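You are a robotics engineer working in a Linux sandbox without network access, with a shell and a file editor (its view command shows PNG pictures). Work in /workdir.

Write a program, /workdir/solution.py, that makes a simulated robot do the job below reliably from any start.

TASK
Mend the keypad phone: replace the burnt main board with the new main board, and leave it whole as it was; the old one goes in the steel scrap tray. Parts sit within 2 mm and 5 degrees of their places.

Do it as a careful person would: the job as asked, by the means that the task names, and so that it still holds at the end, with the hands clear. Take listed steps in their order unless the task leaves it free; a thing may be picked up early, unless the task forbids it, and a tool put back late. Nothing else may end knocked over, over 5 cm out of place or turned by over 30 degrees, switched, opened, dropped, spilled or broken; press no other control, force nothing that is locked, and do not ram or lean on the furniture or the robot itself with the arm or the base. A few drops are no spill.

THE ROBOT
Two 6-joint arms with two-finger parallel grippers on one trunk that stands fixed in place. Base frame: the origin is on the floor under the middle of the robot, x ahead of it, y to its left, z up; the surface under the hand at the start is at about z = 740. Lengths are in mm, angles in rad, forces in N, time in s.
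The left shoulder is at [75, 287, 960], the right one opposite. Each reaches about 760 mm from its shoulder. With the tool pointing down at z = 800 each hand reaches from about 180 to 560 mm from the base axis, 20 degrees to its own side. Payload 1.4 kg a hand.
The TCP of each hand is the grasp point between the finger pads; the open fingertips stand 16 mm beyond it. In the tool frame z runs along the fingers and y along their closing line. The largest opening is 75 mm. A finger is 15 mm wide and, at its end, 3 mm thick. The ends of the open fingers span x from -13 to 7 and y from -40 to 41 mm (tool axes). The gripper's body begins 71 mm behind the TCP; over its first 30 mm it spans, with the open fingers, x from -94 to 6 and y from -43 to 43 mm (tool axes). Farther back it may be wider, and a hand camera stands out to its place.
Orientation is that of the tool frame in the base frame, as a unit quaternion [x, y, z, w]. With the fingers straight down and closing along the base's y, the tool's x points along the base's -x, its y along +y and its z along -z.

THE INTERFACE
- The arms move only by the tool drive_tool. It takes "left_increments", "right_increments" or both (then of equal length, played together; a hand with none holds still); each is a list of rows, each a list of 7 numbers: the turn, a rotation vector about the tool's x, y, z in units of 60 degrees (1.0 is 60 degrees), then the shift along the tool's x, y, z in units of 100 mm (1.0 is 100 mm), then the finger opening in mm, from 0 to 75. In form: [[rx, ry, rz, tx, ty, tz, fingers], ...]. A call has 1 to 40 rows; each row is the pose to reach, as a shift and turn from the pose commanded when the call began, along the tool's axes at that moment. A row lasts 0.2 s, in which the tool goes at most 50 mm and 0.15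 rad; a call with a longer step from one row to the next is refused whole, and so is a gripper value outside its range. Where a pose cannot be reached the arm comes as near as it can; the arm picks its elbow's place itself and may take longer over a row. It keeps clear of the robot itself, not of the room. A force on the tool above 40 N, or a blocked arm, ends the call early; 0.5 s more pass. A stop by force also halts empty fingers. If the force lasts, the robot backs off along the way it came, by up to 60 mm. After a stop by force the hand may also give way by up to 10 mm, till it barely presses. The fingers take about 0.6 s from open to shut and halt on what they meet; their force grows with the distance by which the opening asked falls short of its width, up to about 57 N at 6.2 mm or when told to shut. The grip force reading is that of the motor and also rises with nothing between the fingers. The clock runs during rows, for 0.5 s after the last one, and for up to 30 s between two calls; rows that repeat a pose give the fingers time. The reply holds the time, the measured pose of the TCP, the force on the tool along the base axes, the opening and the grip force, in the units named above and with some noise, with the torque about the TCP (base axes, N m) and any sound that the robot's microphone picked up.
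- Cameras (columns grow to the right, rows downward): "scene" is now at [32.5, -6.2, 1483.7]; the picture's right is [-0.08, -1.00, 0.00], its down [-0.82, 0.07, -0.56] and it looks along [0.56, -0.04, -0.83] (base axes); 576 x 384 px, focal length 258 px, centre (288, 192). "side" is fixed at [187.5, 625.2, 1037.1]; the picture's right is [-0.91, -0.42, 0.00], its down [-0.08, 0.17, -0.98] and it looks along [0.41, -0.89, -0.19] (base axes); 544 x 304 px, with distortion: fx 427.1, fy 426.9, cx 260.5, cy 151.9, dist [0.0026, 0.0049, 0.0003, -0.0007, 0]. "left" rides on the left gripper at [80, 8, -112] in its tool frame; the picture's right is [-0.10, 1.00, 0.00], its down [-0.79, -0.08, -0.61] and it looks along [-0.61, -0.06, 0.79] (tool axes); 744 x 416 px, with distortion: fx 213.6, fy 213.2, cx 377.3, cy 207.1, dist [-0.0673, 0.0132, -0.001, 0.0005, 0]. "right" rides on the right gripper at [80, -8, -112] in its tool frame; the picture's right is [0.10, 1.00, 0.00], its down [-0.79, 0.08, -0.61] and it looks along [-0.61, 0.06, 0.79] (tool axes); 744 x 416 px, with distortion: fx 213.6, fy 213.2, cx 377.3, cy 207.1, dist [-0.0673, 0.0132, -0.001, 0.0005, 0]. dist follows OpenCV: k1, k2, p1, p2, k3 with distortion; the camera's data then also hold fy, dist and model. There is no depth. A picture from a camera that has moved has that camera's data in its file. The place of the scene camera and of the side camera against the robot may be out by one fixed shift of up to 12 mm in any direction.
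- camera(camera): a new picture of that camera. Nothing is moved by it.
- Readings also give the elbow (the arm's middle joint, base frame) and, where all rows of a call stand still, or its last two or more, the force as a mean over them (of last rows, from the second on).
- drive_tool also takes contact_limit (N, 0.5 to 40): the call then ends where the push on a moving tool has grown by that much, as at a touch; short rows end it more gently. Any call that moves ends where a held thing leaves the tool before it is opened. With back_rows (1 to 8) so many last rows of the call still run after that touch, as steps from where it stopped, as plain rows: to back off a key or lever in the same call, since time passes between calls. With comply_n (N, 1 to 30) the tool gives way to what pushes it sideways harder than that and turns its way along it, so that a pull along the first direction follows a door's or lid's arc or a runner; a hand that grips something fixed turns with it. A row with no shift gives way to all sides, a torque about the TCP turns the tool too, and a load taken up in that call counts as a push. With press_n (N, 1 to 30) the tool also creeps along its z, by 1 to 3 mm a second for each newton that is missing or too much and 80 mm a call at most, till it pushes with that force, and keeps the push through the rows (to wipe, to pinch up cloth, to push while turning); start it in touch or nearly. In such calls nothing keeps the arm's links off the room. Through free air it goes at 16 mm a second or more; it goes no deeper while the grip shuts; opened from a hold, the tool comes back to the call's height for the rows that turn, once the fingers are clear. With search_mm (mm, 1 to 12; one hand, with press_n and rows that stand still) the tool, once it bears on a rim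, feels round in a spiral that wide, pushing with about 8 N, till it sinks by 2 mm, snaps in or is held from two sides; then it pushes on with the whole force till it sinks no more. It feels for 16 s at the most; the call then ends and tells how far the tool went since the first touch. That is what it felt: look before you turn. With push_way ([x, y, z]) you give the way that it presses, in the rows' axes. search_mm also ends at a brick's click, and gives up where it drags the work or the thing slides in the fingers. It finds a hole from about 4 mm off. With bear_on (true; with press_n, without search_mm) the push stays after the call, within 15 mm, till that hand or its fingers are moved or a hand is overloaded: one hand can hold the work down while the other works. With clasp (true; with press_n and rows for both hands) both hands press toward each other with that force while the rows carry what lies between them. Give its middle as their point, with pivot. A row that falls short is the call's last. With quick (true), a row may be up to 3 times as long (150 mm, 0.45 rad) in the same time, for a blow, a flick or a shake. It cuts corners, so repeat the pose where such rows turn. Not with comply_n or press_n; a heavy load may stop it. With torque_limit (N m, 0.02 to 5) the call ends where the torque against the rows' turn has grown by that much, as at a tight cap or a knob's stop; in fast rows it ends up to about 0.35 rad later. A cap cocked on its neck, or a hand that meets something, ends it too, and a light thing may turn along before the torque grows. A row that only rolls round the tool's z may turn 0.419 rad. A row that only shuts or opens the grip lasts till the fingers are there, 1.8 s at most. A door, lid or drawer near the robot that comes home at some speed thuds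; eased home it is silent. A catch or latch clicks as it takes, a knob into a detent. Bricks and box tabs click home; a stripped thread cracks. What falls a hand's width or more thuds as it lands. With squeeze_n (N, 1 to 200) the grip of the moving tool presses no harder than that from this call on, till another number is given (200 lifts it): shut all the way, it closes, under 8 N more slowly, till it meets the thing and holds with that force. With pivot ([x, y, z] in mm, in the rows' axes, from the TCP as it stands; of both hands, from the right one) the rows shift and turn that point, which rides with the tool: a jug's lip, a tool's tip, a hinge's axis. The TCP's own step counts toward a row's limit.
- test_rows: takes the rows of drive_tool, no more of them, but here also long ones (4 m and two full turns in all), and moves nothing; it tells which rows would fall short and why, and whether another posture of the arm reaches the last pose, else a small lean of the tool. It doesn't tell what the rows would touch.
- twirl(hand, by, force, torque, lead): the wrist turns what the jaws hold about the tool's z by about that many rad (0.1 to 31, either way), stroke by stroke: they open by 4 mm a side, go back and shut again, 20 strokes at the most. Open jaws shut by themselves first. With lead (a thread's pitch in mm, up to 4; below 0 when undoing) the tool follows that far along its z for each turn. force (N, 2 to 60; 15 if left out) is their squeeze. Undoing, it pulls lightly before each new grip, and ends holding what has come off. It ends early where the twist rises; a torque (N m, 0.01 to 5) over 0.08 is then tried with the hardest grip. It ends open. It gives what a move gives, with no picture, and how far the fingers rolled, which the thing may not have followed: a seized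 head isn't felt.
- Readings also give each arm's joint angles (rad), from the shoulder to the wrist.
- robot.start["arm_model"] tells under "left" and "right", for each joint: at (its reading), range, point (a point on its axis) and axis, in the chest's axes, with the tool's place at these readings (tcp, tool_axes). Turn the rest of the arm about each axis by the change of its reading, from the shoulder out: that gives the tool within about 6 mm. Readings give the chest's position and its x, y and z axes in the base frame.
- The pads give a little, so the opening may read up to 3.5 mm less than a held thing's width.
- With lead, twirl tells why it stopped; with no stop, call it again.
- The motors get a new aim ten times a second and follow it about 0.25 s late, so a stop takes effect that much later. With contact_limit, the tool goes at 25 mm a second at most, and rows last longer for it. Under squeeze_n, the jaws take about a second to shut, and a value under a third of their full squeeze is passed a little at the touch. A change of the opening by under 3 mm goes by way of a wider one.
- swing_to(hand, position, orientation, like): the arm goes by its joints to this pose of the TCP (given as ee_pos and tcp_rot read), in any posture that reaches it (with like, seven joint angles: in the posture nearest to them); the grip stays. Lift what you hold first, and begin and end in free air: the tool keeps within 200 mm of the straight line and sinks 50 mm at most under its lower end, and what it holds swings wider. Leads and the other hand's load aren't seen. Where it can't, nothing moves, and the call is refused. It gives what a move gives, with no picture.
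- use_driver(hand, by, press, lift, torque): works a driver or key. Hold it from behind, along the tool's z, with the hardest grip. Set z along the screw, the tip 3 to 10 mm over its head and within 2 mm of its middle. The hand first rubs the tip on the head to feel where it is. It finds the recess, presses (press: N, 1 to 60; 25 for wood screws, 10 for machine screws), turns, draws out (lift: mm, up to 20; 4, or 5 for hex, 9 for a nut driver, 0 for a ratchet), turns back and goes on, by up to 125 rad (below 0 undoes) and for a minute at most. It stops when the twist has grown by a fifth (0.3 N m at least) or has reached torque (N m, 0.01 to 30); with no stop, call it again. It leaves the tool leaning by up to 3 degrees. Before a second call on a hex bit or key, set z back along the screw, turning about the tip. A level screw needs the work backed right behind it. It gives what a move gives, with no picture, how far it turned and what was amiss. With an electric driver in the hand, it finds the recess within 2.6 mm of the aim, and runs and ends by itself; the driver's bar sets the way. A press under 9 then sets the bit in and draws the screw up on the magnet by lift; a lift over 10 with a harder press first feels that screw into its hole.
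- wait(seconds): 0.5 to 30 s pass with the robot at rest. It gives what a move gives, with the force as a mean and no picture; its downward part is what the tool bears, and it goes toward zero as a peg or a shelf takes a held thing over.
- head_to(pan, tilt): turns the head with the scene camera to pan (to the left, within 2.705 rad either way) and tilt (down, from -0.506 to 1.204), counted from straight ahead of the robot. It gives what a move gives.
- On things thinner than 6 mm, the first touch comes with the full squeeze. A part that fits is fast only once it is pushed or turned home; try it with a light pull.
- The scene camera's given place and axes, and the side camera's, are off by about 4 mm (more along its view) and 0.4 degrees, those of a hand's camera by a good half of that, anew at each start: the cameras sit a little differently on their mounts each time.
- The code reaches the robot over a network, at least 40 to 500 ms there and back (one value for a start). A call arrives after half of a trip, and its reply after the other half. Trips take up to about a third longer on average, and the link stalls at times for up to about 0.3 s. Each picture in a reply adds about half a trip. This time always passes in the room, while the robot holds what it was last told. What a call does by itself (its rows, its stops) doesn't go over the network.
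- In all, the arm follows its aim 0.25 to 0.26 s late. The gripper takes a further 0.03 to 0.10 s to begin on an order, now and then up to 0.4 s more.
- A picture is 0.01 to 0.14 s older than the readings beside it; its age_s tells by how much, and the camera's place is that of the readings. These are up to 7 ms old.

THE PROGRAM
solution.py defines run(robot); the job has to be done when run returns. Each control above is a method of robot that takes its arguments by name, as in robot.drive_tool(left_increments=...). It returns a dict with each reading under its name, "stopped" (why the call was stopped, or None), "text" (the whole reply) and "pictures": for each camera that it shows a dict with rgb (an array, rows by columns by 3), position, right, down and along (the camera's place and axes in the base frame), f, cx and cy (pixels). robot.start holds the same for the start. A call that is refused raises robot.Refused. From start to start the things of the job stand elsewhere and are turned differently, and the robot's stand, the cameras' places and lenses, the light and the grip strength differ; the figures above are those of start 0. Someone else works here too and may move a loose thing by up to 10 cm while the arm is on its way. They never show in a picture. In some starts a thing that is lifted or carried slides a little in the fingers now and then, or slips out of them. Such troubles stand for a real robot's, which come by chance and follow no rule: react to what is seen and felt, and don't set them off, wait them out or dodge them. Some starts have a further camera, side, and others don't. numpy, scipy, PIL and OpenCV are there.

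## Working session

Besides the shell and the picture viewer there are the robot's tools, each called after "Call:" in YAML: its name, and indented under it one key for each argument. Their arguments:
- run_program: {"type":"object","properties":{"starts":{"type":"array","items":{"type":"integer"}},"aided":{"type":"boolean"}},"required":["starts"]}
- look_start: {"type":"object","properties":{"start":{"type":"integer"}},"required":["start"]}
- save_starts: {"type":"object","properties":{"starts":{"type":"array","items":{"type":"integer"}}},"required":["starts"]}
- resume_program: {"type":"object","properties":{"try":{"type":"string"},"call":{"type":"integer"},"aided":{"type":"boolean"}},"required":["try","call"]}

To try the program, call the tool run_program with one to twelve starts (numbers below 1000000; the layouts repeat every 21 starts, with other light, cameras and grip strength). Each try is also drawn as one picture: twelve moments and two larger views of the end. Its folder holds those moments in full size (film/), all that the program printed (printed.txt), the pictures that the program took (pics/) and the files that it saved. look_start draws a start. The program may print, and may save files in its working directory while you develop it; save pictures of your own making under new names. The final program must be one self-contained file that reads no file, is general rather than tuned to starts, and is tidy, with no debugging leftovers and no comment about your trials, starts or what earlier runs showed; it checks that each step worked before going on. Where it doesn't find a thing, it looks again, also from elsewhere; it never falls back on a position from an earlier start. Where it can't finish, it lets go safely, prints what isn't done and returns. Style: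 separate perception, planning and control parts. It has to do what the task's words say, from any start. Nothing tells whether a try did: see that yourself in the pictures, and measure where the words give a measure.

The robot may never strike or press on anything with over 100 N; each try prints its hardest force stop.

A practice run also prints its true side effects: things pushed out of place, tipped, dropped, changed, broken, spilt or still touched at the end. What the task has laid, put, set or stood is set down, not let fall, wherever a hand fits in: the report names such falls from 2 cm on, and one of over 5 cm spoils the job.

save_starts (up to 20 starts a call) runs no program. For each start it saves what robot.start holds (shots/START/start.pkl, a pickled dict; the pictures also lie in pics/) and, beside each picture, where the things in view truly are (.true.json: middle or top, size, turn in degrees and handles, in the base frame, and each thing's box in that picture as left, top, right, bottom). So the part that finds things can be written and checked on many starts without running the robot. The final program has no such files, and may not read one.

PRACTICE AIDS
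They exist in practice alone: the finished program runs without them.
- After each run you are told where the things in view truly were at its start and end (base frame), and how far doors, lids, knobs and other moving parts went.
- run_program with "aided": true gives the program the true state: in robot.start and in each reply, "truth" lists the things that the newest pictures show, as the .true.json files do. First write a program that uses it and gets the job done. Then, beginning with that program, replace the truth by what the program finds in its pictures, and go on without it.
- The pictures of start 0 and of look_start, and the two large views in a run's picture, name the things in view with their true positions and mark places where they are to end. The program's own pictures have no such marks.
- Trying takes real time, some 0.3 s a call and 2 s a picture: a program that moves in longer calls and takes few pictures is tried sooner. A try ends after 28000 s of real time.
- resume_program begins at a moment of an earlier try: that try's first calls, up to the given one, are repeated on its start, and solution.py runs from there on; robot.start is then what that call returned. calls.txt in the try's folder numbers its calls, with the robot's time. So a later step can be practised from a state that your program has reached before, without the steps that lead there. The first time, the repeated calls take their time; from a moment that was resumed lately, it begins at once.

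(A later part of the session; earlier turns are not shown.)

```bash
cd /workdir; cat src/c_see.py
```

```text
# ======================================================================================
# Perception
# ======================================================================================

class Picture:
    """A camera's picture with its lens, and the camera's pose as the robot reads it."""

    def __init__(self, data):
        self.image = cv2.GaussianBlur(data["rgb"].astype(np.float32), (0, 0), 0.5)
        axes = np.array([data["right"], data["down"], data["along"]]).T
        self.camera = pose(Rotation.from_matrix(axes).as_matrix(), data["position"])
        self.focal = np.array([data["f"], data.get("fy", data["f"])])
        self.centre = np.array([data["cx"], data["cy"]]) - 0.5
        self.distortion = np.array(data.get("dist", np.zeros(5)), float)
        self.masked = np.ones(self.image.shape[:2], np.uint8)
        self.masked[3:-3, 3:-3] = 0

    def project(self, points):
        """The pixels of points in the camera's frame."""
        x, y = (points[..., axis] / np.maximum(points[..., 2], 1.0) for axis in (0, 1))
        k1, k2, p1, p2, k3 = self.distortion
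        r = np.minimum(x * x + y * y, 6.0)
        gain = 1 + r * (k1 + r * (k2 + r * k3))
        bent = [x * gain + 2 * p1 * x * y + p2 * (r + 2 * x * x), y * gain + p1 * (r + 2 * y * y) + 2 * p2 * x * y]
        return np.stack(bent, -1) * self.focal + self.centre

    def sample(self, pixels):
        u, v = pixels[..., 0].astype(np.float32), pixels[..., 1].astype(np.float32)
        return cv2.remap(self.image, u, v, cv2.INTER_LINEAR, borderMode=cv2.BORDER_REPLICATE)

    def shows(self, points):
        """Which points in the camera's frame fall on a usable part of the picture."""
        pixels = np.clip(np.rint(self.project(points)).astype(int), 0, np.array(self.masked.shape[::-1]) - 1)
        ahead = (points[..., 2] > 20) & (np.hypot(points[..., 0], points[..., 1]) < 2.3 * points[..., 2])
        return ahead & (self.masked[pixels[..., 1], pixels[..., 0]] == 0)

    def mask_gripper(self, mount, opening):
        covered = np.zeros_like(self.masked)
        for hull in gripper_hulls(opening):
            corners = np.rint(self.project(apply(inverse(mount), hull))).astype(np.int32)
            cv2.fillConvexPoly(covered, cv2.convexHull(corners), 1)
        self.masked |= cv2.dilate(covered, np.ones((7, 7), np.uint8))


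class PlanView:
    """A square piece of a level plane, as a picture shows it, seen from above."""

    def __init__(self, picture, camera, middle, reach, cell):
        self.eye, self.cell = camera[:3, 3], cell
        self.corner = np.array(middle, float) - (reach, reach, 0)
        steps = np.arange(2 * int(reach / cell) + 1) * cell
        self.places = self.corner + np.stack([*np.meshgrid(steps, steps), np.zeros((len(steps),) * 2)], -1)
        seen = apply(inverse(camera), self.places)
        self.image, self.valid = picture.sample(picture.project(seen)), picture.shows(seen)

    def project(self, points):
        """The cells in which points of the room appear."""
        rays = points - self.eye
        hits = self.eye + rays * (self.corner[2] - self.eye[2]) / rays[:, 2:]
        return (hits - self.corner)[:, :2] / self.cell


def hidden(points, eye, solids):
    """Which points lie behind one of the solids; all are in one frame."""
    behind = np.zeros(len(points), bool)
    for matrix, low, high in solids:
        starts = apply(inverse(matrix), points)
        rays = apply(inverse(matrix), eye) - starts + 1e-9
        bounds = np.array([low - starts, high - starts]) / rays
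        enter, leave = bounds.min(0).max(1), bounds.max(0).min(1)
        behind |= (enter < leave) & (leave > 0) & (enter < 1)
    return behind


def in_sight(edges, eye, solids):
    facing = ((eye - edges.place) * edges.facing).sum(1) >= 0
    return edges[facing & ~hidden(edges.place, eye, solids)]


def traced(view, edges, matrix):
    """Where edges appear in a view: places, outward normals, and pixels per mm along them."""
    places = view.project(apply(matrix, edges.place))
    along = (view.project(apply(matrix, edges.place + 0.2 * edges.tangent)) - places) / 0.2
    outward = view.project(apply(matrix, edges.place + 0.2 * edges.outward)) - places
    normals = unit(along[:, ::-1] * (1, -1))
    normals *= np.where((outward * normals).sum(1, keepdims=True) < 0, -1, 1)
    return places, normals, np.linalg.norm(along, axis=1)


def sensitivity(picture, edges, matrix, pixels, normals):
    """How far each edge point moves along its normal for a unit of each of the pose's six freedoms."""
    moved = [picture.project(apply(matrix @ twist(step), edges.place)) for step in 0.01 * np.eye(6)]
    return ((np.array(moved) - pixels) * normals).sum(2).T / 0.01


def steps_across(picture, edges, pixels, normals, reach, count):
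    """Offsets and strengths of the clearest colour steps of the right kind along each normal."""
    offsets = np.arange(-reach - 1.5, reach + 1.51, 0.5)
    track = pixels[:, None] + offsets[:, None] * normals[:, None]
    aside = (normals[:, ::-1] * (1, -1))[:, None]
    profile = sum(picture.sample(track + k * aside) for k in (-1, 0, 1)) / 3
    change = (profile[:, :-4] + profile[:, 1:-3] - profile[:, 3:-1] - profile[:, 4:]) / 2
    step = np.where(edges.colour.any(1)[:, None], (change * edges.colour[:, None]).sum(2), np.sqrt((change ** 2).mean(2)))
    before, here, after = step[:, :-2], step[:, 1:-1], step[:, 2:]
    peak = (here > before) & (here >= after) & (here > 0)
    places = np.where(peak, offsets[3:-3] + 0.25 * (before - after) / np.minimum(before - 2 * here + after, -1e-6), 0)
    contrast = here / (profile[:, 3:-3].mean(2) + 40)
    share = np.maximum(here, 0) / here.max(1, keepdims=True).clip(1e-6)
    strengths = np.where(peak, contrast ** 2 / (contrast ** 2 + 0.06 ** 2) * np.sqrt(share), 0)
    best = np.argsort(-strengths, 1)[:, :count]
    return np.take_along_axis(places, best, 1), np.take_along_axis(strengths, best, 1)


@dataclass
class Match:
    pose: np.ndarray   # of the thing in the camera's frame
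    score: float       # the share of its visible edges that the picture bears out


def fit(picture, model, guess, doubt, solids=(), tries=60):
    """Fits edges to a picture near a guessed pose; doubt is the guess's spread in the model's six freedoms."""
    doubt, matrix = np.asarray(doubt, float), guess
    for stage in range(3):
        edges = in_sight(model, inverse(matrix)[:3, 3], solids)
        edges = edges[picture.shows(apply(matrix, edges.place))]
        if len(edges) < 0.12 * len(model):
            return Match(guess, 0.0)
        pixels, normals, scale = traced(picture, edges, matrix)
        slopes, weights = sensitivity(picture, edges, matrix, pixels, normals), np.minimum(scale, 1.5)
        so_far = twist_of(inverse(guess) @ matrix)
        moves, reach, widths = np.zeros((1, 6)), 3, (0.8, 0.6, 0.5, 0.5)
        if stage == 0:
            reach = int(np.clip(2.5 * np.median(np.linalg.norm(slopes * doubt, axis=1)), 3, 30))
            moves = np.r_[moves, np.random.default_rng(0).normal(size=(tries, 6)) * doubt * 0.8]
            widths = np.geomspace(max(reach / 4, 1.2), 0.6, 12)
        offsets, strengths = steps_across(picture, edges, pixels, normals, reach, 6 if stage == 0 else 3)
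        for width in widths:
            support = strengths * np.exp(-0.5 * ((offsets - (moves @ slopes.T)[..., None]) / width) ** 2)
            total = support.sum(2)
            trust = weights * total / (total + 0.15) / (4 * width ** 2)
            targets = (support * offsets).sum(2) / (total + 1e-9)
            stiffness = (trust[:, None] * slopes.T) @ slopes + np.diag(doubt ** -2)
            moves = np.linalg.solve(stiffness, ((trust * targets) @ slopes - so_far / doubt ** 2)[..., None])[..., 0]
        best = np.argmax(support.max(2) @ weights - (((moves + so_far) / doubt) ** 2).sum(1))
        matrix = matrix @ twist(moves[best])
    return Match(matrix, np.minimum(1.5 * support[best].max(1), 1) @ weights / weights.sum())


def edge_evidence(view, colour, directions):
    """For each of so many directions, a map of how well an edge of this colour with that normal is borne out."""
    smooth = cv2.GaussianBlur(view.image, (0, 0), 0.8)
    light = smooth.mean(2, keepdims=True) + 40
    gx, gy = (cv2.Sobel(smooth, cv2.CV_32F, *order) / (4 * light) for order in ((1, 0), (0, 1)))
    if any(colour):
        gx, gy = (-(gradient * np.float32(colour)).sum(2, keepdims=True) for gradient in (gx, gy))
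    size = np.sqrt((gx ** 2 + gy ** 2).mean(2)) + 1e-6
    strength = size ** 2 / (size ** 2 + 0.06 ** 2)
    maps = []
    for angle in np.arange(directions) * 2 * np.pi / directions:
        across = gx * np.cos(angle) + gy * np.sin(angle)
        agreement = (across[..., 0].clip(0) if any(colour) else np.sqrt((across ** 2).mean(2))) / size
        spread = cv2.GaussianBlur(cv2.dilate(np.float32(strength * agreement ** 6), np.ones((2, 2))), (0, 0), 0.8)
        maps.append(np.where(view.valid, spread, np.float32(0.2)))
    return maps


def likely_places(picture, camera, shape, middle, reach, cell, count):
    """The best few level poses for a shape within reach of a place, by sliding it over the plan view."""
    border = int(1.25 * np.hypot(*shape.half) / cell) + 4
    view = PlanView(picture, camera, np.add(middle, shape.face * UP), reach + border * cell, cell)
    evidence = {colour: edge_evidence(view, colour, 24) for colour in set(map(tuple, shape.edges.colour))}
    span, yaws = len(view.image) - 2 * border, np.arange(-180, 180, 4)
    votes = np.zeros((len(yaws), span, span), np.float32)
    for layer, yaw in zip(votes, yaws):
        trial = level(*middle, yaw)
        edges = in_sight(shape.edges, apply(inverse(trial), view.eye), shape.solids)
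        cells, normals, _ = traced(view, edges, trial)
        starts = np.clip(np.rint(cells - (len(view.image) - 1) / 2).astype(int) + border, 0, 2 * border)
        bins = np.rint(np.arctan2(normals[:, 1], normals[:, 0]) * 24 / (2 * np.pi)).astype(int) % 24
        for (u, v), direction, colour in zip(starts, bins, edges.colour):
            layer += evidence[tuple(colour)][direction][v:v + span, u:u + span]
    found, near = [], int(12 / cell)
    for _ in range(count):
        k, v, u = np.unravel_index(np.argmax(votes), votes.shape)
        found.append(level(*view.places[v + border, u + border, :2], middle[2], yaws[k]))
        votes[np.arange(k - 4, k + 5) % len(yaws), max(v - near, 0):v + near + 1, max(u - near, 0):u + near + 1] = 0
    return found


def search(picture, camera, shape, middle, reach, cell, doubt):
    """Matches of a shape that lies about level within reach of a place, the best first."""
    matches = [fit(picture, shape.edges, inverse(camera) @ place, doubt, shape.solids)
               for place in likely_places(picture, camera, shape, middle, reach, cell, 4)]
    return sorted(matches, key=lambda match: -match.score)


def follow(picture, model, guess, near, far, solids=()):
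    """Fits edges where they are expected; a fit from further off is taken only if it is clearly better."""
    close = fit(picture, model, guess, near, solids, 30)
    wide = fit(picture, model, guess, far, solids, 200)
    if max(close.score, wide.score) < 0.8:
        for shift in 1.3 * np.r_[np.eye(3), -np.eye(3)] * far[:3]:
            wide = max(wide, fit(picture, model, guess @ pose(position=shift), far, solids), key=lambda match: match.score)
    return wide if wide.score > close.score + 0.06 else close


def true_mount(picture, given, opening):
    """The hand camera's pose in the tool frame, corrected by where it sees the fingers."""
    match = fit(picture, finger_edges(opening), inverse(given), (2, 2, 3, 0.15, 0.15, 0.15))
    return inverse(match.pose) if match.score > 0.6 else given


def clutter(picture, middle, reach):
    """The places on the table's plane that show anything but a plain surface."""
    view = PlanView(picture, picture.camera, middle, reach, 4.0)
    smooth = cv2.GaussianBlur(view.image, (0, 0), 1.0)
    slope = np.hypot(cv2.Sobel(smooth, cv2.CV_32F, 1, 0), cv2.Sobel(smooth, cv2.CV_32F, 0, 1)).max(2)
    return view.places[(slope > 0.3 * (smooth.mean(2) + 40)) | ~view.valid]
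```

```bash
cd /workdir; cat src/d_plan.py
```

```text
# ======================================================================================
# Planning
# ======================================================================================

TABLE = 740.0                                  # about; the hand cameras refine every height
BENCH, BENCH_REACH = (470.0, 0.0), 390.0       # the stretch of table that the hands can serve
DOWNWARD = np.diag([-1.0, 1.0, -1.0])
FINGERTIP = np.array([6.0, 0.0, 15.3])         # the fingers' lowest corner, in the tool frame
HAND_CAMERA = np.array([80.0, 0.0, -112.0])    # about, in the tool frame
STIFFNESS = np.array([80, 80, 80, 10, 10, 10.0])                # of the joints, N m / rad
PLAY = np.array([0.004, 0.013, -0.015, 0.010, 0.008, 0.005])    # how far friction holds each joint off its aim


@dataclass(eq=False)
class Thing:
    name: str
    shape: Shape
    lies_at: float           # the height of its frame over the table, where it is first looked for
    pose: np.ndarray = None  # where it was last seen
    lost: bool = False       # whether it has been missed there since
    snapped: bool = False    # whether catches hold it in the phone


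@dataclass(eq=False)
class Part(Thing):
    point: tuple = None      # where the fingertips hold it
    depth: tuple = None      # the lowest and highest fingertip that still give a good hold
    yaws: tuple = None       # the directions from which the hand may come
    width: float = None      # between the fingers
    opening: float = None
    hover: float = None      # how far above its seat it is clear of everything
    snaps: bool = False      # whether it has catches
    slack: float = 1.0       # the deeper its seat, the less exactly it has to be seen there


def phone_parts():
    board = dict(point=(-44, 0, 3.8), depth=(2.0, 6.0), yaws=(90, -90), width=17.2, opening=34, hover=6)
    return (Part("back cover", COVER, 30, point=(0, 0, 2.5), depth=(0, 5.5), yaws=(0, 180),
                 width=58.8, opening=75, hover=12, snaps=True),
            Part("battery", BATTERY, 30, point=(12, 0, 5.8), depth=(4, 7.4), yaws=(0, 180),
                 width=32.8, opening=46, hover=9, slack=2.0),
            Part("middle frame", FRAME, 30, point=(0, 0, 1.7), depth=(0.3, 2.9), yaws=(0, 180),
                 width=55.0, opening=68, hover=9, snaps=True),
            Part("burnt board", BOARD, 30, **board), Part("new board", BOARD, 14, **board))


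class Arm:
    """The kinematics of one arm."""

    JOINTS = [0, 1, 3, 4, 5, 6]

    def __init__(self, start, side):
        model = start["arm_model"][side]
        chest = pose(np.array(start["chest axes"]).T, start["chest position"])
        self.zero, self.limits = np.array(model["at"])[self.JOINTS], np.array(model["range"])[self.JOINTS]
        self.points = apply(chest, np.array(model["point"])[self.JOINTS])
        self.axes = unit(np.array(model["axis"])[self.JOINTS] @ chest[:3, :3].T)
        self.tool = chest @ pose(Rotation.from_matrix(np.array(model["tool_axes"]).T).as_matrix(), model["tcp"])
        self.rest = pose(DOWNWARD, (230, 300 if side == "left" else -300, 1000))
        self.neighbour = self.rest[:2, 3] * (1, -1)   # where the other hand rests

    def forward(self, angles):
        """The tool's pose and its Jacobian."""
        matrix, axes, points = np.eye(4), [], []
        for axis, point, angle in zip(self.axes, self.points, angles - self.zero):
            axes.append(matrix[:3, :3] @ axis)
            points.append(apply(matrix, point))
            swing = cv2.Rodrigues(axis * angle)[0]
            matrix = matrix @ pose(swing, point - swing @ point)
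        tool = matrix @ self.tool
        return tool, np.vstack([np.cross(axes, tool[:3, 3] - points).T, np.transpose(axes)])

    def solve(self, goal, angles=(0.3, 0.7, 1.3, 0.9, 1.57, 0.0)):
        """The joint angles for a tool pose, and whether they reach it."""
        angles, scale = np.array(angles), np.array([1, 1, 1, 200, 200, 200.0])
        for _ in range(25):
            tool, jacobian = self.forward(angles)
            error = scale * np.r_[goal[:3, 3] - tool[:3, 3], cv2.Rodrigues(goal[:3, :3] @ tool[:3, :3].T)[0].ravel()]
            if np.linalg.norm(error) < 0.02:
                return angles, True
            jacobian = jacobian * scale[:, None]
            step = np.linalg.solve(jacobian.T @ jacobian + 4 * np.eye(6), jacobian.T @ error)
            angles = angles + step * min(1, 0.4 / np.abs(step).max())
        return angles, False

    def ease(self, goal):
        """About 1 for a steady posture; less as the elbow straightens or a joint nears its end."""
        angles, reached = self.solve(goal)
        x, _, z = apply(goal, HAND_CAMERA)
        near_trunk, near_other_hand = x < 205 and z < 930, np.linalg.norm(goal[:2, 3] - self.neighbour) < 200
        if near_trunk or near_other_hand or not reached:
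            return -1.0
        room = min((angles - self.limits[:, 0]).min(), (self.limits[:, 1] - angles).min())
        return min(angles[2], 0.95, 0.3 + 4 * room)

    def yielding(self, angles, force):
        """How far the joints' aims must lie beyond the joints for the fingertips to push with this force."""
        tool, jacobian = self.forward(angles)
        return jacobian.T @ np.r_[force, np.cross(tool[:3, :3] @ FINGERTIP, force)] / 1000 / STIFFNESS


def hand_at(tip, yaw, lean):
    """The tool pose with its fingertips at a place, leaning back toward its camera's side."""
    rotation = turn(z=yaw) @ DOWNWARD @ turn(y=-lean)
    return pose(rotation, np.array(tip, float) - rotation @ FINGERTIP)


def grip_on(part, yaw, lean):
    """The tool's pose in a part's frame; the pads bear 3 mm ahead of their lowest corner."""
    return hand_at(part.point - turn(z=yaw) @ (3, 0, 0), yaw, lean)


def choose_grip(arms, part, fine, rough=()):
    """The side and grip that serve best at all the part's given poses, and how well they serve."""
    options = []
    for side, arm in arms.items():
        for yaw in part.yaws:
            for lean in range(15, 50, 5):
                grip = grip_on(part, yaw, lean)
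                ease = min([arm.ease(shifted(place @ grip, z=15)) for place in fine]
                           + [arm.ease(shifted(place @ grip, z=25)) + 0.25 for place in rough])
                options.append((ease - 0.004 * (lean - 15), side, grip))
    ease, side, grip = max(options, key=lambda option: option[0])
    return side, grip, ease


def footprint(shape, place, margin):
    """Points that cover a shape's ground plan and a margin round it."""
    xs, ys = (np.linspace(-half - margin, half + margin, int(half / 3)) for half in shape.half)
    return apply(place, [(x, y, 0) for x in xs for y in ys])


def overlaps(shape, place, points, margin):
    """Whether any of the points lies on a shape's ground plan or within a margin (along, across) of it."""
    return (np.abs(apply(inverse(place), points)[:, :2]) < np.add(shape.half, margin)).all(1).any()


def choose_parking(arm, part, grip, phone, taken):
    """A free spot on the table near the phone from which the part can be picked up again with the same grip."""
    x, y = phone[:2, 3]
    spots = [level(x - back, y + aside, TABLE - part.shape.bottom, yaw_of(phone))
             for back in range(90, 250, 10) for aside in range(-300, 301, 10)]
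    spots.sort(key=lambda spot: np.linalg.norm(spot[:2, 3] - (x, y)))
    for needed in (0.95, 0.85, 0.7):
        for spot in spots:
            if not overlaps(part.shape, spot, taken, (14, 26)) and arm.ease(spot @ grip) >= needed:
                return spot
    return None


def viewpoint(arm, place, swing=0.0):
    """A tool pose from which the hand camera overlooks a place; swing turns it round that place."""
    outward = np.asarray(place[:2]) - arm.points[0][:2]
    yaw = np.clip(np.degrees(np.arctan2(outward[1], outward[0])), -25, 25) + swing
    for back in range(60, 300, 20):
        tool = hand_at((*place[:2], TABLE + 150) - turn(z=yaw) @ (back, 0, 0), yaw, 20)
        if arm.ease(tool) >= 0.9:
            return tool
    return None
```

```bash
cd /workdir; cat src/e_act.py
```

```text
# ======================================================================================
# Control: one hand
# ======================================================================================

class Setback(Exception):
    """A step went wrong in a way that another try may put right."""


class Stuck(Exception):
    """The job cannot be finished."""


class Hand:
    """Drives one hand in the room's frame, allowing for the error of its readings as last seen at the jig."""

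    def __init__(self, robot, side):
        self.robot, self.side, self.arm = robot, side, Arm(robot.start, side)
        self.note(robot.start)
        self.command, self.opening = self.reading, 75.0 if self.width > 74 else self.width
        picture = Picture(robot.start["pictures"][side])
        self.mount = true_mount(picture, inverse(self.reading) @ picture.camera, self.opening)
        self.sightings = []                      # pairs of a reading and the pose that was seen with it
        self.bias = (np.eye(3), np.zeros(3))
        self.trim = np.zeros(3)                  # what the arm has lately fallen short by
        self.load = self.hold = None             # the part in the fingers, and its pose in the tool frame
        self.origin = None                       # where that part was picked up
        self.resting = False

    # ---- readings

    def note(self, reply):
        self.reading = pose(Rotation.from_quat(reply[f"{self.side}_tcp_rot"]).as_matrix(), reply[f"{self.side}_ee_pos"])
        self.angles = np.array(reply[f"{self.side}_joint angles"])[Arm.JOINTS]
        self.width, self.squeeze = reply[f"{self.side}_grip_width"], reply[f"{self.side}_grasp_force"]

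    @property
    def tool(self):
        return pose(self.bias[0] @ self.reading[:3, :3], self.reading[:3, 3] + self.bias[1])

    @property
    def camera(self):
        return self.tool @ self.mount

    def as_read(self, tool):
        return pose(self.bias[0].T @ tool[:3, :3], tool[:3, 3] - self.bias[1])

    def sighted(self, camera):
        """Takes note of where the hand's camera truly is."""
        tool = camera @ inverse(self.mount)
        self.bias = (tool[:3, :3] @ self.reading[:3, :3].T, tool[:3, 3] - self.reading[:3, 3])
        self.sightings = [old for old in self.sightings if np.dot(gap(old[0], tool), (1, 3)) > 60] + [(tool, self.bias)]

    def recall(self, tool):
        """Goes by the error that was seen in the posture most like this one."""
        if self.sightings:
            self.bias = min(self.sightings, key=lambda old: np.dot(gap(old[0], tool), (1, 3)))[1]

    def look(self):
        picture = Picture(self.robot.camera(camera=self.side)["pictures"][self.side])
        picture.mask_gripper(self.mount, self.width)
        return picture

    # ---- moves

    def drive(self, path):
        """Plays poses, given as the robot reads them, one for each row."""
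        self.resting = False
        for first in range(0, len(path), 40):
            stretch = path[first:first + 40]
            steps = [twist_of(inverse(self.command) @ row) for row in stretch]
            rows = [[*(step[3:] / 60).tolist(), *(step[:3] / 100).tolist(), float(self.opening)] for step in steps]
            reply = self.robot.drive_tool(**{f"{self.side}_increments": rows})
            self.note(reply)
            cut_short = reply["stopped"] or "out of reach" in reply["text"]
            self.command = self.reading if cut_short else stretch[-1]
            if self.load:
                part = self.load
                part.pose = self.tool @ self.hold
                for sound in re.findall("snap|pop", " ".join(re.findall("heard.*", reply["text"]))):
                    part.snapped = sound == "snap"
                if self.squeeze < 12 or abs(self.width - part.width) > 6:
                    self.load = None
                    raise Setback(f"the {part.name} left the fingers")
            if cut_short:
                raise Setback(f"the {self.side} hand {reply['stopped'] or 'cannot reach so far'}")

    def route(self, goals, stride):
        path = [self.command]
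        for goal in goals:
            start, end = path[-1], self.as_read(goal)
            distance, angle = gap(start, end)
            count = int(max(distance / stride, angle / 6)) + 1
            path += [between(start, end, (k + 1) / count) for k in range(count)]
        return path[1:]

    def go(self, *goals, stride=30.0, pause=0):
        path = self.route(goals, stride)
        self.drive(path + path[-1:] * pause)

    def travel(self, goal, height):
        """Goes up to a safe height, across, and down to the goal."""
        start = self.tool
        if start[2, 3] < height - 5:
            self.go(shifted(start, z=height + 4 - start[2, 3]), stride=15)
        self.recall(goal)
        self.trim = np.zeros(3)
        self.go(shifted(goal, z=max(height - goal[2, 3], 0)), goal, pause=2)

    def shaken(self, aims, swings):
        """Rows that shake the joints about these aims, so that friction does not hold them off."""
        return [self.arm.forward(aim + PLAY * swing * (-1) ** k)[0] for k, (aim, swing) in enumerate(zip(aims, swings))]

    def settle(self, goal, within, tries=4):
        """Brings the fingertips to a goal, again and again till the readings are within a box about it."""
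        for _ in range(tries):
            above, aim = (shifted(goal, *self.trim + lift * UP) for lift in (4, 0))
            high, low = (self.arm.solve(self.as_read(tool), self.angles)[0] for tool in (above, aim))
            aims = low + np.outer(np.linspace(1, -1, 16).clip(0), high - low)
            self.drive(self.route([above], 10) + self.shaken(aims, np.linspace(2.5, 0, 16)))
            miss = apply(goal, FINGERTIP) - apply(self.tool, FINGERTIP)
            self.trim = np.clip(self.trim + 0.4 * miss, -4, 4)
            if (np.abs(miss) < within).all():
                return

    def ease_in(self, goal, force):
        """Lowers the hand to a goal, and bears down there with a force while a dying shake lets things slide."""
        start = self.arm.solve(self.command, self.angles)[0]
        end = self.arm.solve(self.as_read(shifted(goal, *self.trim)), self.angles)[0]
        push = self.arm.yielding(end, -force * UP)
        aims = ([start + share * (end - start) for share in np.linspace(0.15, 1, 6)]
                + [end + share * push for share in np.linspace(0.2, 2.4, 12).clip(0, 1)])
        self.drive(self.shaken(aims, np.r_[np.full(6, 1.8), np.linspace(1.8, 0, 12)]))

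    def relax(self):
        """Stops pushing and pulling: aims at where the hand is."""
        self.go(self.tool, stride=8)

    def set_fingers(self, opening):
        self.opening = opening
        self.drive([self.command] * 2)

    def let_go(self, opening):
        """Opens where it is and rises clear."""
        self.load = None
        self.relax()
        self.set_fingers(opening)
        self.go(shifted(self.tool, z=12), shifted(self.tool, z=32), stride=8, pause=2)

    def rest(self):
        if not self.resting:
            self.opening = 75.0 if self.load is None else self.opening
            self.travel(self.arm.rest, TABLE + 110)
            self.resting = True


# ======================================================================================
# Control: the job
# ======================================================================================

CLEAR = 24.0          # a part that is so far above its seat passes over the phone
NEAR, FAR = (1.2, 1.2, 1.2, 0.8, 0.8, 0.8), (6, 6, 5, 2.5, 2.5, 3)
SLID = (4, 4, 3, 5, 7, 6)
AIMS = [(0, 0)] * 3 + [(0.8, 0), (0, 0.8), (-0.8, 0), (0, -0.8), (0, 0), (0.8, 0.8), (-0.8, -0.8), (0.8, -0.8), (-0.8, 0.8)]


class Repair:
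    def __init__(self, robot):
        self.robot = robot
        self.hands = {side: Hand(robot, side) for side in ("left", "right")}
        self.arms = {side: hand.arm for side, hand in self.hands.items()}
        self.hand = self.hands["left"]   # the one at work
        self.parts = self.cover, self.battery, self.frame, self.burnt, self.new = phone_parts()
        self.tray = Thing("scrap tray", TRAY, 6)
        self.phone = self.clutter = None

    def steps(self):
        outer = (self.cover, self.battery, self.frame)
        return ([("find the phone, the new board and the tray", self.survey, ())]
                + [(f"take off the {part.name}", self.transfer, (part, self.park)) for part in outer]
                + [("put the burnt board in the scrap tray", self.transfer, (self.burnt, self.scrap))]
                + [(f"fit the {part.name}", self.transfer, (part, self.install)) for part in (self.new, *outer[::-1])])

    # ---- finding things

    def use(self, side):
        """Takes the hand of that side for the work, with the other one out of its way."""
        self.hands["right" if side == "left" else "left"].rest()
        self.hand = self.hands[side]
        return self.hand

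    def overview(self):
        for hand in self.hands.values():
            hand.rest()
        return Picture(self.robot.camera(camera="scene")["pictures"]["scene"])

    def is_other(self, thing, place):
        """Whether a place is that of some other thing that could be mistaken for this one."""
        rivals = [part.pose for part in self.parts if part.shape is thing.shape and part is not thing]
        rivals += [self.phone] if thing is self.tray else []
        return any(rival is not None and gap(rival, place)[0] < 40 for rival in rivals)

    def spot(self, picture, thing, height):
        """Where the scene camera shows a thing, the likeliest place first."""
        matches = search(picture, picture.camera, thing.shape, (*BENCH, TABLE + height), BENCH_REACH, 3.0, (3, 3, 3, 0.5, 0.5, 2))
        places = [picture.camera @ match.pose for match in matches if match.score > 0.35]
        return [level(*place[:2, 3], TABLE + height, yaw_of(place)) for place in places if not self.is_other(thing, place)]

    def survey(self):
        picture = self.overview()
        self.clutter = clutter(picture, (*BENCH, TABLE), BENCH_REACH)
        if not any(self.find_phone(place) for place in self.spot(picture, self.cover, self.cover.lies_at)):
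            self.locate(self.cover)
            if not self.find_phone(self.cover.pose):
                raise Stuck("the keypad phone is not to be found in its jig")
        for part in (self.burnt, self.frame, self.battery, self.cover):
            part.pose, part.snapped = self.phone, part.snaps
        for thing in (self.new, self.tray):
            thing.pose = next(iter(self.spot(picture, thing, thing.lies_at)), None)
            if thing.pose is None:
                self.locate(thing)

    def find_phone(self, place):
        """Takes a place for the phone's; tells whether a hand's camera shows it there, closed and in its jig."""
        self.phone = level(*place[:2, 3], TABLE + self.cover.lies_at, yaw_of(place))
        side = choose_grip(self.arms, self.cover, [self.phone])[0]
        return self.find_jig(self.use(side), closed=True)

    def find_jig(self, hand, closed=False):
        """Shows a hand the jig from above, which tells how far its readings are off."""
        shape = replace(JIG, solids=JIG.solids + COVER.bulk)
        for swing in (0, 25, -25):
            view = viewpoint(hand.arm, self.phone[:3, 3], swing)
            if view is None:
                continue
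            hand.travel(view, TABLE + 110)
            picture = hand.look()
            match = search(picture, hand.camera, shape, self.phone[:3, 3], 70, 2.0, (4, 4, 8, 2.5, 2.5, 2))[0]
            if match.score < JIG.sure:
                continue
            ways = [match.pose, match.pose @ pose(turn(z=180))]
            if closed:
                scores = [fit(picture, COVER.edges, way, NEAR).score for way in ways]
                if max(scores) < COVER.least:
                    continue
                found = ways[np.argmax(scores)]
                if gap(hand.camera @ found, self.phone)[1] > 90:
                    self.phone = self.phone @ pose(turn(z=180))
            found = min(ways, key=lambda way: gap(hand.camera @ way, self.phone)[1])
            hand.sightings = []
            hand.sighted(self.phone @ inverse(found))
            return True
        return False

    def shading(self, shape, place, part=None):
        """The solids that may hide a shape at a place, in its own frame; the parts are listed from the top down."""
        solids, above = list(shape.solids), True
        for other in self.parts:
            if other is part:
                above = False
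            elif other.pose is not None and gap(other.pose, place)[0] < 150:
                solids += placed(inverse(place) @ other.pose, other.shape.bulk if above else other.shape.solids)
        return solids

    def landmarks(self, hand):
        """The edges that a hand's camera can see of the jig and of the parts in their seats."""
        eye = apply(inverse(self.phone), hand.camera[:3, 3])
        edges = in_sight(JIG.edges, eye, self.shading(JIG, self.phone))
        for part in self.parts:
            if part.pose is not None and part is not hand.load and self.is_seated(part, 2.0):
                edges += in_sight(part.shape.marks or part.shape.edges, eye, self.shading(part.shape, self.phone, part))
        return edges

    def observe(self, hand, thing=None):
        """One look: finds the held part in the fingers, the hand at the phone, and a thing where it is expected."""
        picture, part = hand.look(), hand.load
        if part:
            match = follow(picture, part.shape.edges, inverse(hand.mount) @ hand.hold, NEAR, SLID, self.shading(part.shape, part.pose, part))
            if match.score < part.shape.least:
                raise Setback(f"the {part.name} does not lie in the fingers as it should")
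            hand.hold = hand.mount @ match.pose
        if np.linalg.norm(hand.tool[:2, 3] - self.phone[:2, 3]) < 75:
            match = follow(picture, self.landmarks(hand), inverse(hand.camera) @ self.phone, NEAR, FAR)
            if match.score < JIG.least:
                raise Setback("the phone is not seen where it should be")
            hand.sighted(self.phone @ inverse(match.pose))
        if part:
            part.pose = hand.tool @ hand.hold
        if thing:
            match = follow(picture, thing.shape.edges, inverse(hand.camera) @ thing.pose, NEAR, FAR, self.shading(thing.shape, thing.pose, thing))
            thing.lost = match.score < thing.shape.least
            if thing.lost:
                raise Setback(f"the {thing.name} is not seen where it should be")
            thing.pose = hand.camera @ match.pose
            thing.snapped = thing.snapped and self.is_seated(thing, 4.0)
            if thing.snapped:
                thing.pose = self.phone

    def look_round(self, hand, thing, place):
        """Searches the hand's picture for a thing near a place."""
        picture = hand.look()
        matches = [match for height in (3 - thing.shape.bottom, 30)
                   for match in search(picture, hand.camera, thing.shape, (*place[:2, 3], TABLE + height), 130, 1.6, (3, 3, 8, 4, 4, 3))
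                   if match.score >= thing.shape.sure and not self.is_other(thing, hand.camera @ match.pose)]
        if matches:
            thing.pose, thing.lost = hand.camera @ max(matches, key=lambda match: match.score).pose, False
        return bool(matches)

    def locate(self, thing, side=None):
        """Looks for a thing round where it was, then where the scene camera suggests, then all along the bench."""
        def places():
            if thing.pose is not None:
                yield thing.pose, 0
            yield from ((place, 0) for place in self.spot(self.overview(), thing, 3 - thing.shape.bottom)[:2])
            if thing.pose is not None:
                yield from ((thing.pose, swing) for swing in (30, -30))
            yield from ((pose(position=(x, y, TABLE)), 0) for y in (200, 0, -200) for x in (380, 560))

        for place, swing in places():
            for choice in (side, "left" if place[1, 3] > 0 else "right"):
                view = viewpoint(self.arms[choice], place[:3, 3], swing) if choice else None
                if view is not None:
                    self.use(choice).travel(view, TABLE + 110)
                    if self.look_round(self.hand, thing, place):
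                        return
                    break
        raise Stuck(f"the {thing.name} is not to be found")

    def misfit(self, part):
        """How far a part is from its seat: shifts and turns in the phone's frame."""
        return twist_of(inverse(self.phone) @ part.pose)

    def is_seated(self, part, slack):
        off = self.misfit(part) / slack
        lifted_edge = off[2] + np.abs(np.radians(off[3:5])) @ part.shape.half[::-1]
        return (np.abs(off[:2]) < 1.6).all() and abs(off[5]) < 2.5 and off[2] < 0.8 and lifted_edge < 1.5

    def is_home(self, part):
        """Whether a part was heard to snap in or, if it has no catches, seen in its seat."""
        return part.snapped if part.snaps else self.is_seated(part, part.slack)

    # ---- moving parts

    def transfer(self, part, put):
        """Picks a part up and puts it somewhere; after a setback it is looked for and taken afresh."""
        for attempt in range(10):
            try:
                if attempt:
                    self.recover(part)
                    if put == self.install and self.is_seated(part, 2.5):
                        self.inspect(part, self.plan(part, put))
                        if self.is_home(part):
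                            return
                self.pick(part, self.plan(part, put))
                put(self.hand, part)
                return
            except Setback as setback:
                print(f"Setback: {setback}.")
        raise Stuck(f"the {part.name} could not be handled")

    def plan(self, part, put):
        """Chooses the hand and the grip for a part."""
        fine = [part.pose] + ([self.phone] if put == self.install else [])
        side, grip, ease = choose_grip(self.arms, part, fine, [self.in_tray()] if put == self.scrap else [])
        if ease < 0.3:
            raise Stuck(f"the {part.name} lies out of reach")
        if not self.use(side).sightings and not self.find_jig(self.hand):
            raise Stuck(f"the {side} hand cannot see the jig")
        return grip

    def recover(self, part):
        """Frees the hand, and finds the part and whatever else has been missed."""
        hand = self.hand
        self.free(hand, part.opening)
        if not self.find_jig(hand):
            raise Stuck(f"the {hand.side} hand cannot see the jig")
        if self.tray.lost:
            self.locate(self.tray, hand.side)
        self.locate(part, hand.side)

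    def free(self, hand, opening):
        """Sets down what a hand holds, on the table or else where it came from, and takes the hand off."""
        if hand.load:
            with suppress(Setback, Stuck):
                self.lay_down(hand, self.parking(hand, hand.load))
        if hand.load:
            self.lay_down(hand, hand.origin)
        elif not hand.resting:
            hand.let_go(opening)

    def inspect(self, part, grip):
        """Looks at a part from just above its grip."""
        self.hand.opening = part.opening
        self.hand.travel(shifted(part.pose @ grip, z=34), TABLE + 75)
        self.observe(self.hand, part)

    def pick(self, part, grip):
        hand = self.hand
        self.inspect(part, grip)
        for slack in (0, 0, 0, 0.4, 0.8, 1.2, 1.5):
            if self.is_seated(part, 2.0):
                part.pose = self.phone
            if self.straddles(hand, part, grip, 0 if part.snapped else slack):
                break
            hand.settle(part.pose @ grip, (2, 2, 0.9))
            self.observe(hand, part)
        else:
            raise Setback(f"the fingers do not settle round the {part.name}")
        hand.set_fingers(part.width - 9)
        if hand.squeeze < 12 or abs(hand.width - part.width) > 1.8:
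            raise Setback(f"the fingers missed the {part.name}")
        hand.load, hand.hold, hand.origin = part, inverse(hand.tool) @ part.pose, part.pose
        self.lift(hand, part)

    def straddles(self, hand, part, grip, slack):
        """Whether both fingertips stand where closing them gives a good hold; slack lets it be shallower."""
        tool = inverse(part.pose) @ hand.tool
        tips = apply(tool, [FINGERTIP + (0, side * part.width / 2, 0) for side in (-1, 1)])
        aside = np.abs(tips.mean(0) - apply(grip, FINGERTIP))[:2].max()
        deep_enough = part.depth[0] <= tips[:, 2].min() and tips[:, 2].max() <= part.depth[1] + slack
        return deep_enough and aside < 3 + slack and gap(tool, grip)[1] < 3 + slack

    def lift(self, hand, part):
        start = hand.tool
        for pull in (CLEAR + 4, 50):
            hand.go(shifted(start, z=pull), stride=2.5, pause=1)
            if hand.tool[2, 3] > start[2, 3] + 12:
                break
        else:
            hand.load = None
            raise Setback(f"the {part.name} does not come free")
        part.snapped = False
        self.observe(hand)

    def carry(self, hand, place):
        """Takes the held part over the phone's height to a place."""
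        tool = place @ inverse(hand.hold)
        hand.travel(tool, tool[2, 3] + self.phone[2, 3] + CLEAR - place[2, 3])

    def lay_down(self, hand, place):
        part = hand.load
        self.carry(hand, shifted(place, z=18))
        hand.go(shifted(place @ inverse(hand.hold), z=-11), stride=4)
        hand.let_go(part.opening)

    def parking(self, hand, part):
        taken = [self.clutter] + [footprint(thing.shape, thing.pose, 10) for thing in (*self.parts, self.tray) if thing is not part]
        spot = choose_parking(hand.arm, part, inverse(hand.hold), self.phone, np.concatenate(taken))
        if spot is None:
            raise Stuck(f"there is no room for the {part.name}")
        return spot

    def park(self, hand, part):
        self.lay_down(hand, self.parking(hand, part))
        self.observe(hand, part)

    def in_tray(self):
        """The burnt board's place in the tray, turned as it was in the phone."""
        yaw = yaw_of(self.phone) + (yaw_of(self.tray.pose) - yaw_of(self.phone) + 90) % 180 - 90
        return level(*self.tray.pose[:3, 3], yaw)

    def scrap(self, hand, part):
        for _ in range(3):
            expected = self.in_tray()
            self.carry(hand, shifted(expected, z=45))
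            self.observe(hand, self.tray)
            if gap(expected, self.in_tray())[0] < 12:
                break
        self.lay_down(hand, self.in_tray())
        self.observe(hand, part)
        corners = apply(inverse(self.tray.pose), footprint(part.shape, part.pose, 0))
        if (np.abs(corners) > (*TRAY.half, 10)).any():
            raise Setback("the burnt board does not lie flat in the tray")

    def install(self, hand, part):
        self.carry(hand, shifted(self.phone, z=CLEAR + 4))
        self.observe(hand)
        for aim in AIMS:
            seat = self.phone @ pose(position=(*aim, 0))
            self.line_up(hand, part, shifted(seat, z=part.hover))
            for force in (3, 7):
                hand.ease_in(seat @ inverse(hand.hold), force)
                self.observe(hand)
                if self.is_home(part) or np.abs(self.misfit(part)[:2]).max() > 1.6:
                    break
            if self.is_home(part):
                break
            hand.go(shifted(hand.tool, z=part.hover + 4), stride=5)
        else:
            raise Setback(f"the {part.name} does not go into its seat")
        hand.let_go(part.opening)
        self.observe(hand, part)
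        if not self.is_home(part):
            raise Setback(f"the {part.name} is not in its seat")

    def line_up(self, hand, part, place):
        for _ in range(3):
            hand.settle(place @ inverse(hand.hold), (1.0, 1.0, 2.5))
            self.observe(hand)
            off = twist_of(inverse(place) @ part.pose)
            if np.abs(off[:2]).max() < 1.2 and np.abs(off[3:]).max() < 1.0:
                return

    def withdraw(self):
        """Sets down whatever is still held and takes both hands away."""
        for hand in self.hands.values():
            try:
                self.free(hand, 75.0)
                hand.rest()
            except (Setback, Stuck, self.robot.Refused) as trouble:
                print(f"The {hand.side} hand is not back at rest: {trouble}.")


def run(robot):
    repair = Repair(robot)
    steps = repair.steps()
    for done, (words, action, arguments) in enumerate(steps):
        try:
            action(*arguments)
        except (Setback, Stuck, robot.Refused) as trouble:
            print(f"Stopped, since {trouble}. Not done: {'; '.join(step[0] for step in steps[done:])}.")
            break
        print(f"Done: {words}.")
    repair.withdraw()
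```

```bash
cd /workdir; for s in 4 6 10 12 17 21; do echo "== $s"; cat runs/031_start$s/printed.txt | cut -c1-170 | head -40; done; cat dev/drop.py; cat dev/b.sh
```

```text
== 4
> drop middle frame travel 0.33 [470.5 80.5 793.6]
Setback: the middle frame left the fingers.
Setback: the fingers do not settle round the middle frame.
Setback: the fingers do not settle round the middle frame.
Setback: the fingers do not settle round the middle frame.
Setback: the middle frame is not seen where it should be.
Setback: the fingers do not settle round the middle frame.
Setback: the middle frame is not seen where it should be.
Setback: the middle frame is not seen where it should be.
Setback: the middle frame is not seen where it should be.
Setback: the middle frame is not seen where it should be.
STOPPED Stuck('the middle frame could not be handled')
END t 837.7 calls 299 pics 79 real 892 cpu 102
== 6
> drop battery travel 0.62 [451.2 -64.0 790.6]
Setback: the battery left the fingers.
> drop middle frame travel 0.73 [477.9 55.8 800.9]
Setback: the middle frame left the fingers.
Setback: the middle frame is not seen where it should be.
Setback: the middle frame is not seen where it should be.
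Setback: the middle frame is not seen where it should be.
Setback: the middle frame is not seen where it should be.
Setback: the right hand cannot reach so far.
Setback: the right hand cannot reach so far.
Setback: the right hand cannot reach so far.
Setback: the right hand cannot reach so far.
Setback: the right hand cannot reach so far.
STOPPED Stuck('the middle frame could not be handled')
The right hand is not back at rest: the right hand cannot reach so far.
END t 513.0 calls 227 pics 69 real 690 cpu 103
== 10
> drop battery travel 0.73 [431.6 -29.1 790.4]
Setback: the battery left the fingers.
> drop middle frame travel 0.29 [477.2 106.5 792.2]
Setback: the middle frame left the fingers.
Setback: the fingers do not settle round the middle frame.
Setback: the middle frame is not seen where it should be.
Setback: the middle frame is not seen where it should be.
Setback: the middle frame is not seen where it should be.
Setback: the middle frame is not seen where it should be.
Setback: the middle frame is not seen where it should be.
Setback: the middle frame is not seen where it should be.
Setback: the middle frame is not seen where it should be.
Setback: the fingers do not settle round the middle frame.
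STOPPED Stuck('the middle frame could not be handled')
END t 835.6 calls 334 pics 111 real 1081 cpu 200
== 12
> drop burnt board travel 0.60 [518.8 -51.7 796.1]
Setback: the burnt board left the fingers.
Setback: the burnt board is not seen where it should be.
Setback: the fingers do not settle round the burnt board.
Setback: the fingers do not settle round the burnt board.
Setback: the fingers do not settle round the burnt board.
Setback: the fingers do not settle round the burnt board.
Setback: the fingers do not settle round the burnt board.
Setback: the fingers do not settle round the burnt board.
Setback: the fingers do not settle round the burnt board.
Setback: the fingers do not settle round the burnt board.
STOPPED Stuck('the burnt board could not be handled')
END t 1321.9 calls 441 pics 103 real 1488 cpu 107
== 17
> drop back cover travel 0.54 [453.1 19.0 789.6]
Setback: the back cover left the fingers.
Setback: the fingers do not settle round the back cover.
Setback: the fingers do not settle round the back cover.
Setback: the fingers do not settle round the back cover.
Setback: the fingers do not settle round the back cover.
Setback: the fingers do not settle round the back cover.
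Setback: the fingers do not settle round the back cover.
Setback: the fingers do not settle round the back cover.
Setback: the fingers do not settle round the back cover.
Setback: the fingers do not settle round the back cover.
STOPPED Stuck('the back cover could not be handled')
END t 1328.5 calls 425 pics 95 real 1275 cpu 56
== 21
> drop middle frame travel 0.38 [467.8 -24.1 792.2]
Setback: the middle frame left the fingers.
Setback: the middle frame is not seen where it should be.
Setback: the fingers missed the middle frame.
Setback: the middle frame is not seen where it should be.
Setback: the middle frame is not seen where it should be.
Setback: the middle frame is not seen where it should be.
STOPPED Stuck('the middle frame is not to be found')
END t 396.2 calls 175 pics 61 real 553 cpu 113
# injected drops (dev only): DROPS = probability per transfer
_drive2=Hand.drive; PLAN={}
_rng=None
_transfer=Repair.transfer
def transfer(self,part,put):
    global _rng
    if _rng is None: _rng=np.random.default_rng(int(abs(self.phone[0,3]*1000))+SEED)
    PLAN.clear()
    if _rng.random()<DROPS: PLAN.update(kind=_rng.choice(KINDS),share=_rng.uniform(0.1,0.9))
    return _transfer(self,part,put)
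Repair.transfer=transfer
def drive(self,path):
    if self.load and PLAN:
        f=sys._getframe(2).f_code.co_name; far=gap(self.command,path[-1])[0]
        if f=='lift'==PLAN['kind'] or (PLAN['kind']=='carry' and f=='travel' and far>60) or f=='line_up'==PLAN['kind']:
            s=PLAN['share']; PLAN.clear(); name=self.load.name
            if f=='travel':
                end=max(path,key=lambda p:np.linalg.norm((p-self.command)[:2,3])+p[2,3]*.01); mid=between(self.command,end,s); n=int(far*s/25)+1
                first=[between(self.command,mid,(k+1)/n) for k in range(n)]
            else: first=path[:max(int(len(path)*(0.5+s/2)),1)] if f=='lift' else [self.command]
            _drive2(self,first)
            print('> drop',name,f,'%.2f'%s,pk(self.load.pose[:3,3]))
            self.robot.drive_tool(**{self.side+'_increments':[[0,0,0,0,0,0,min(self.load.width+10,75)]]*2})
            _drive2(self,[self.command]*2); return
    _drive2(self,path)
Hand.drive=drive
SEED=0; DROPS=0.5; KINDS=['carry','carry','carry','lift','line_up']
#!/bin/sh
# dev build: b.sh [extra python appended]
cd /workdir; cat src/[a-e]_*.py dev/wrap.py > solution.py; for x in "$@"; do if [ -f "$x" ]; then cat "$x" >> solution.py; else echo "$x" >> solution.py; fi; done; python3 -m py_compile solution.py
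```

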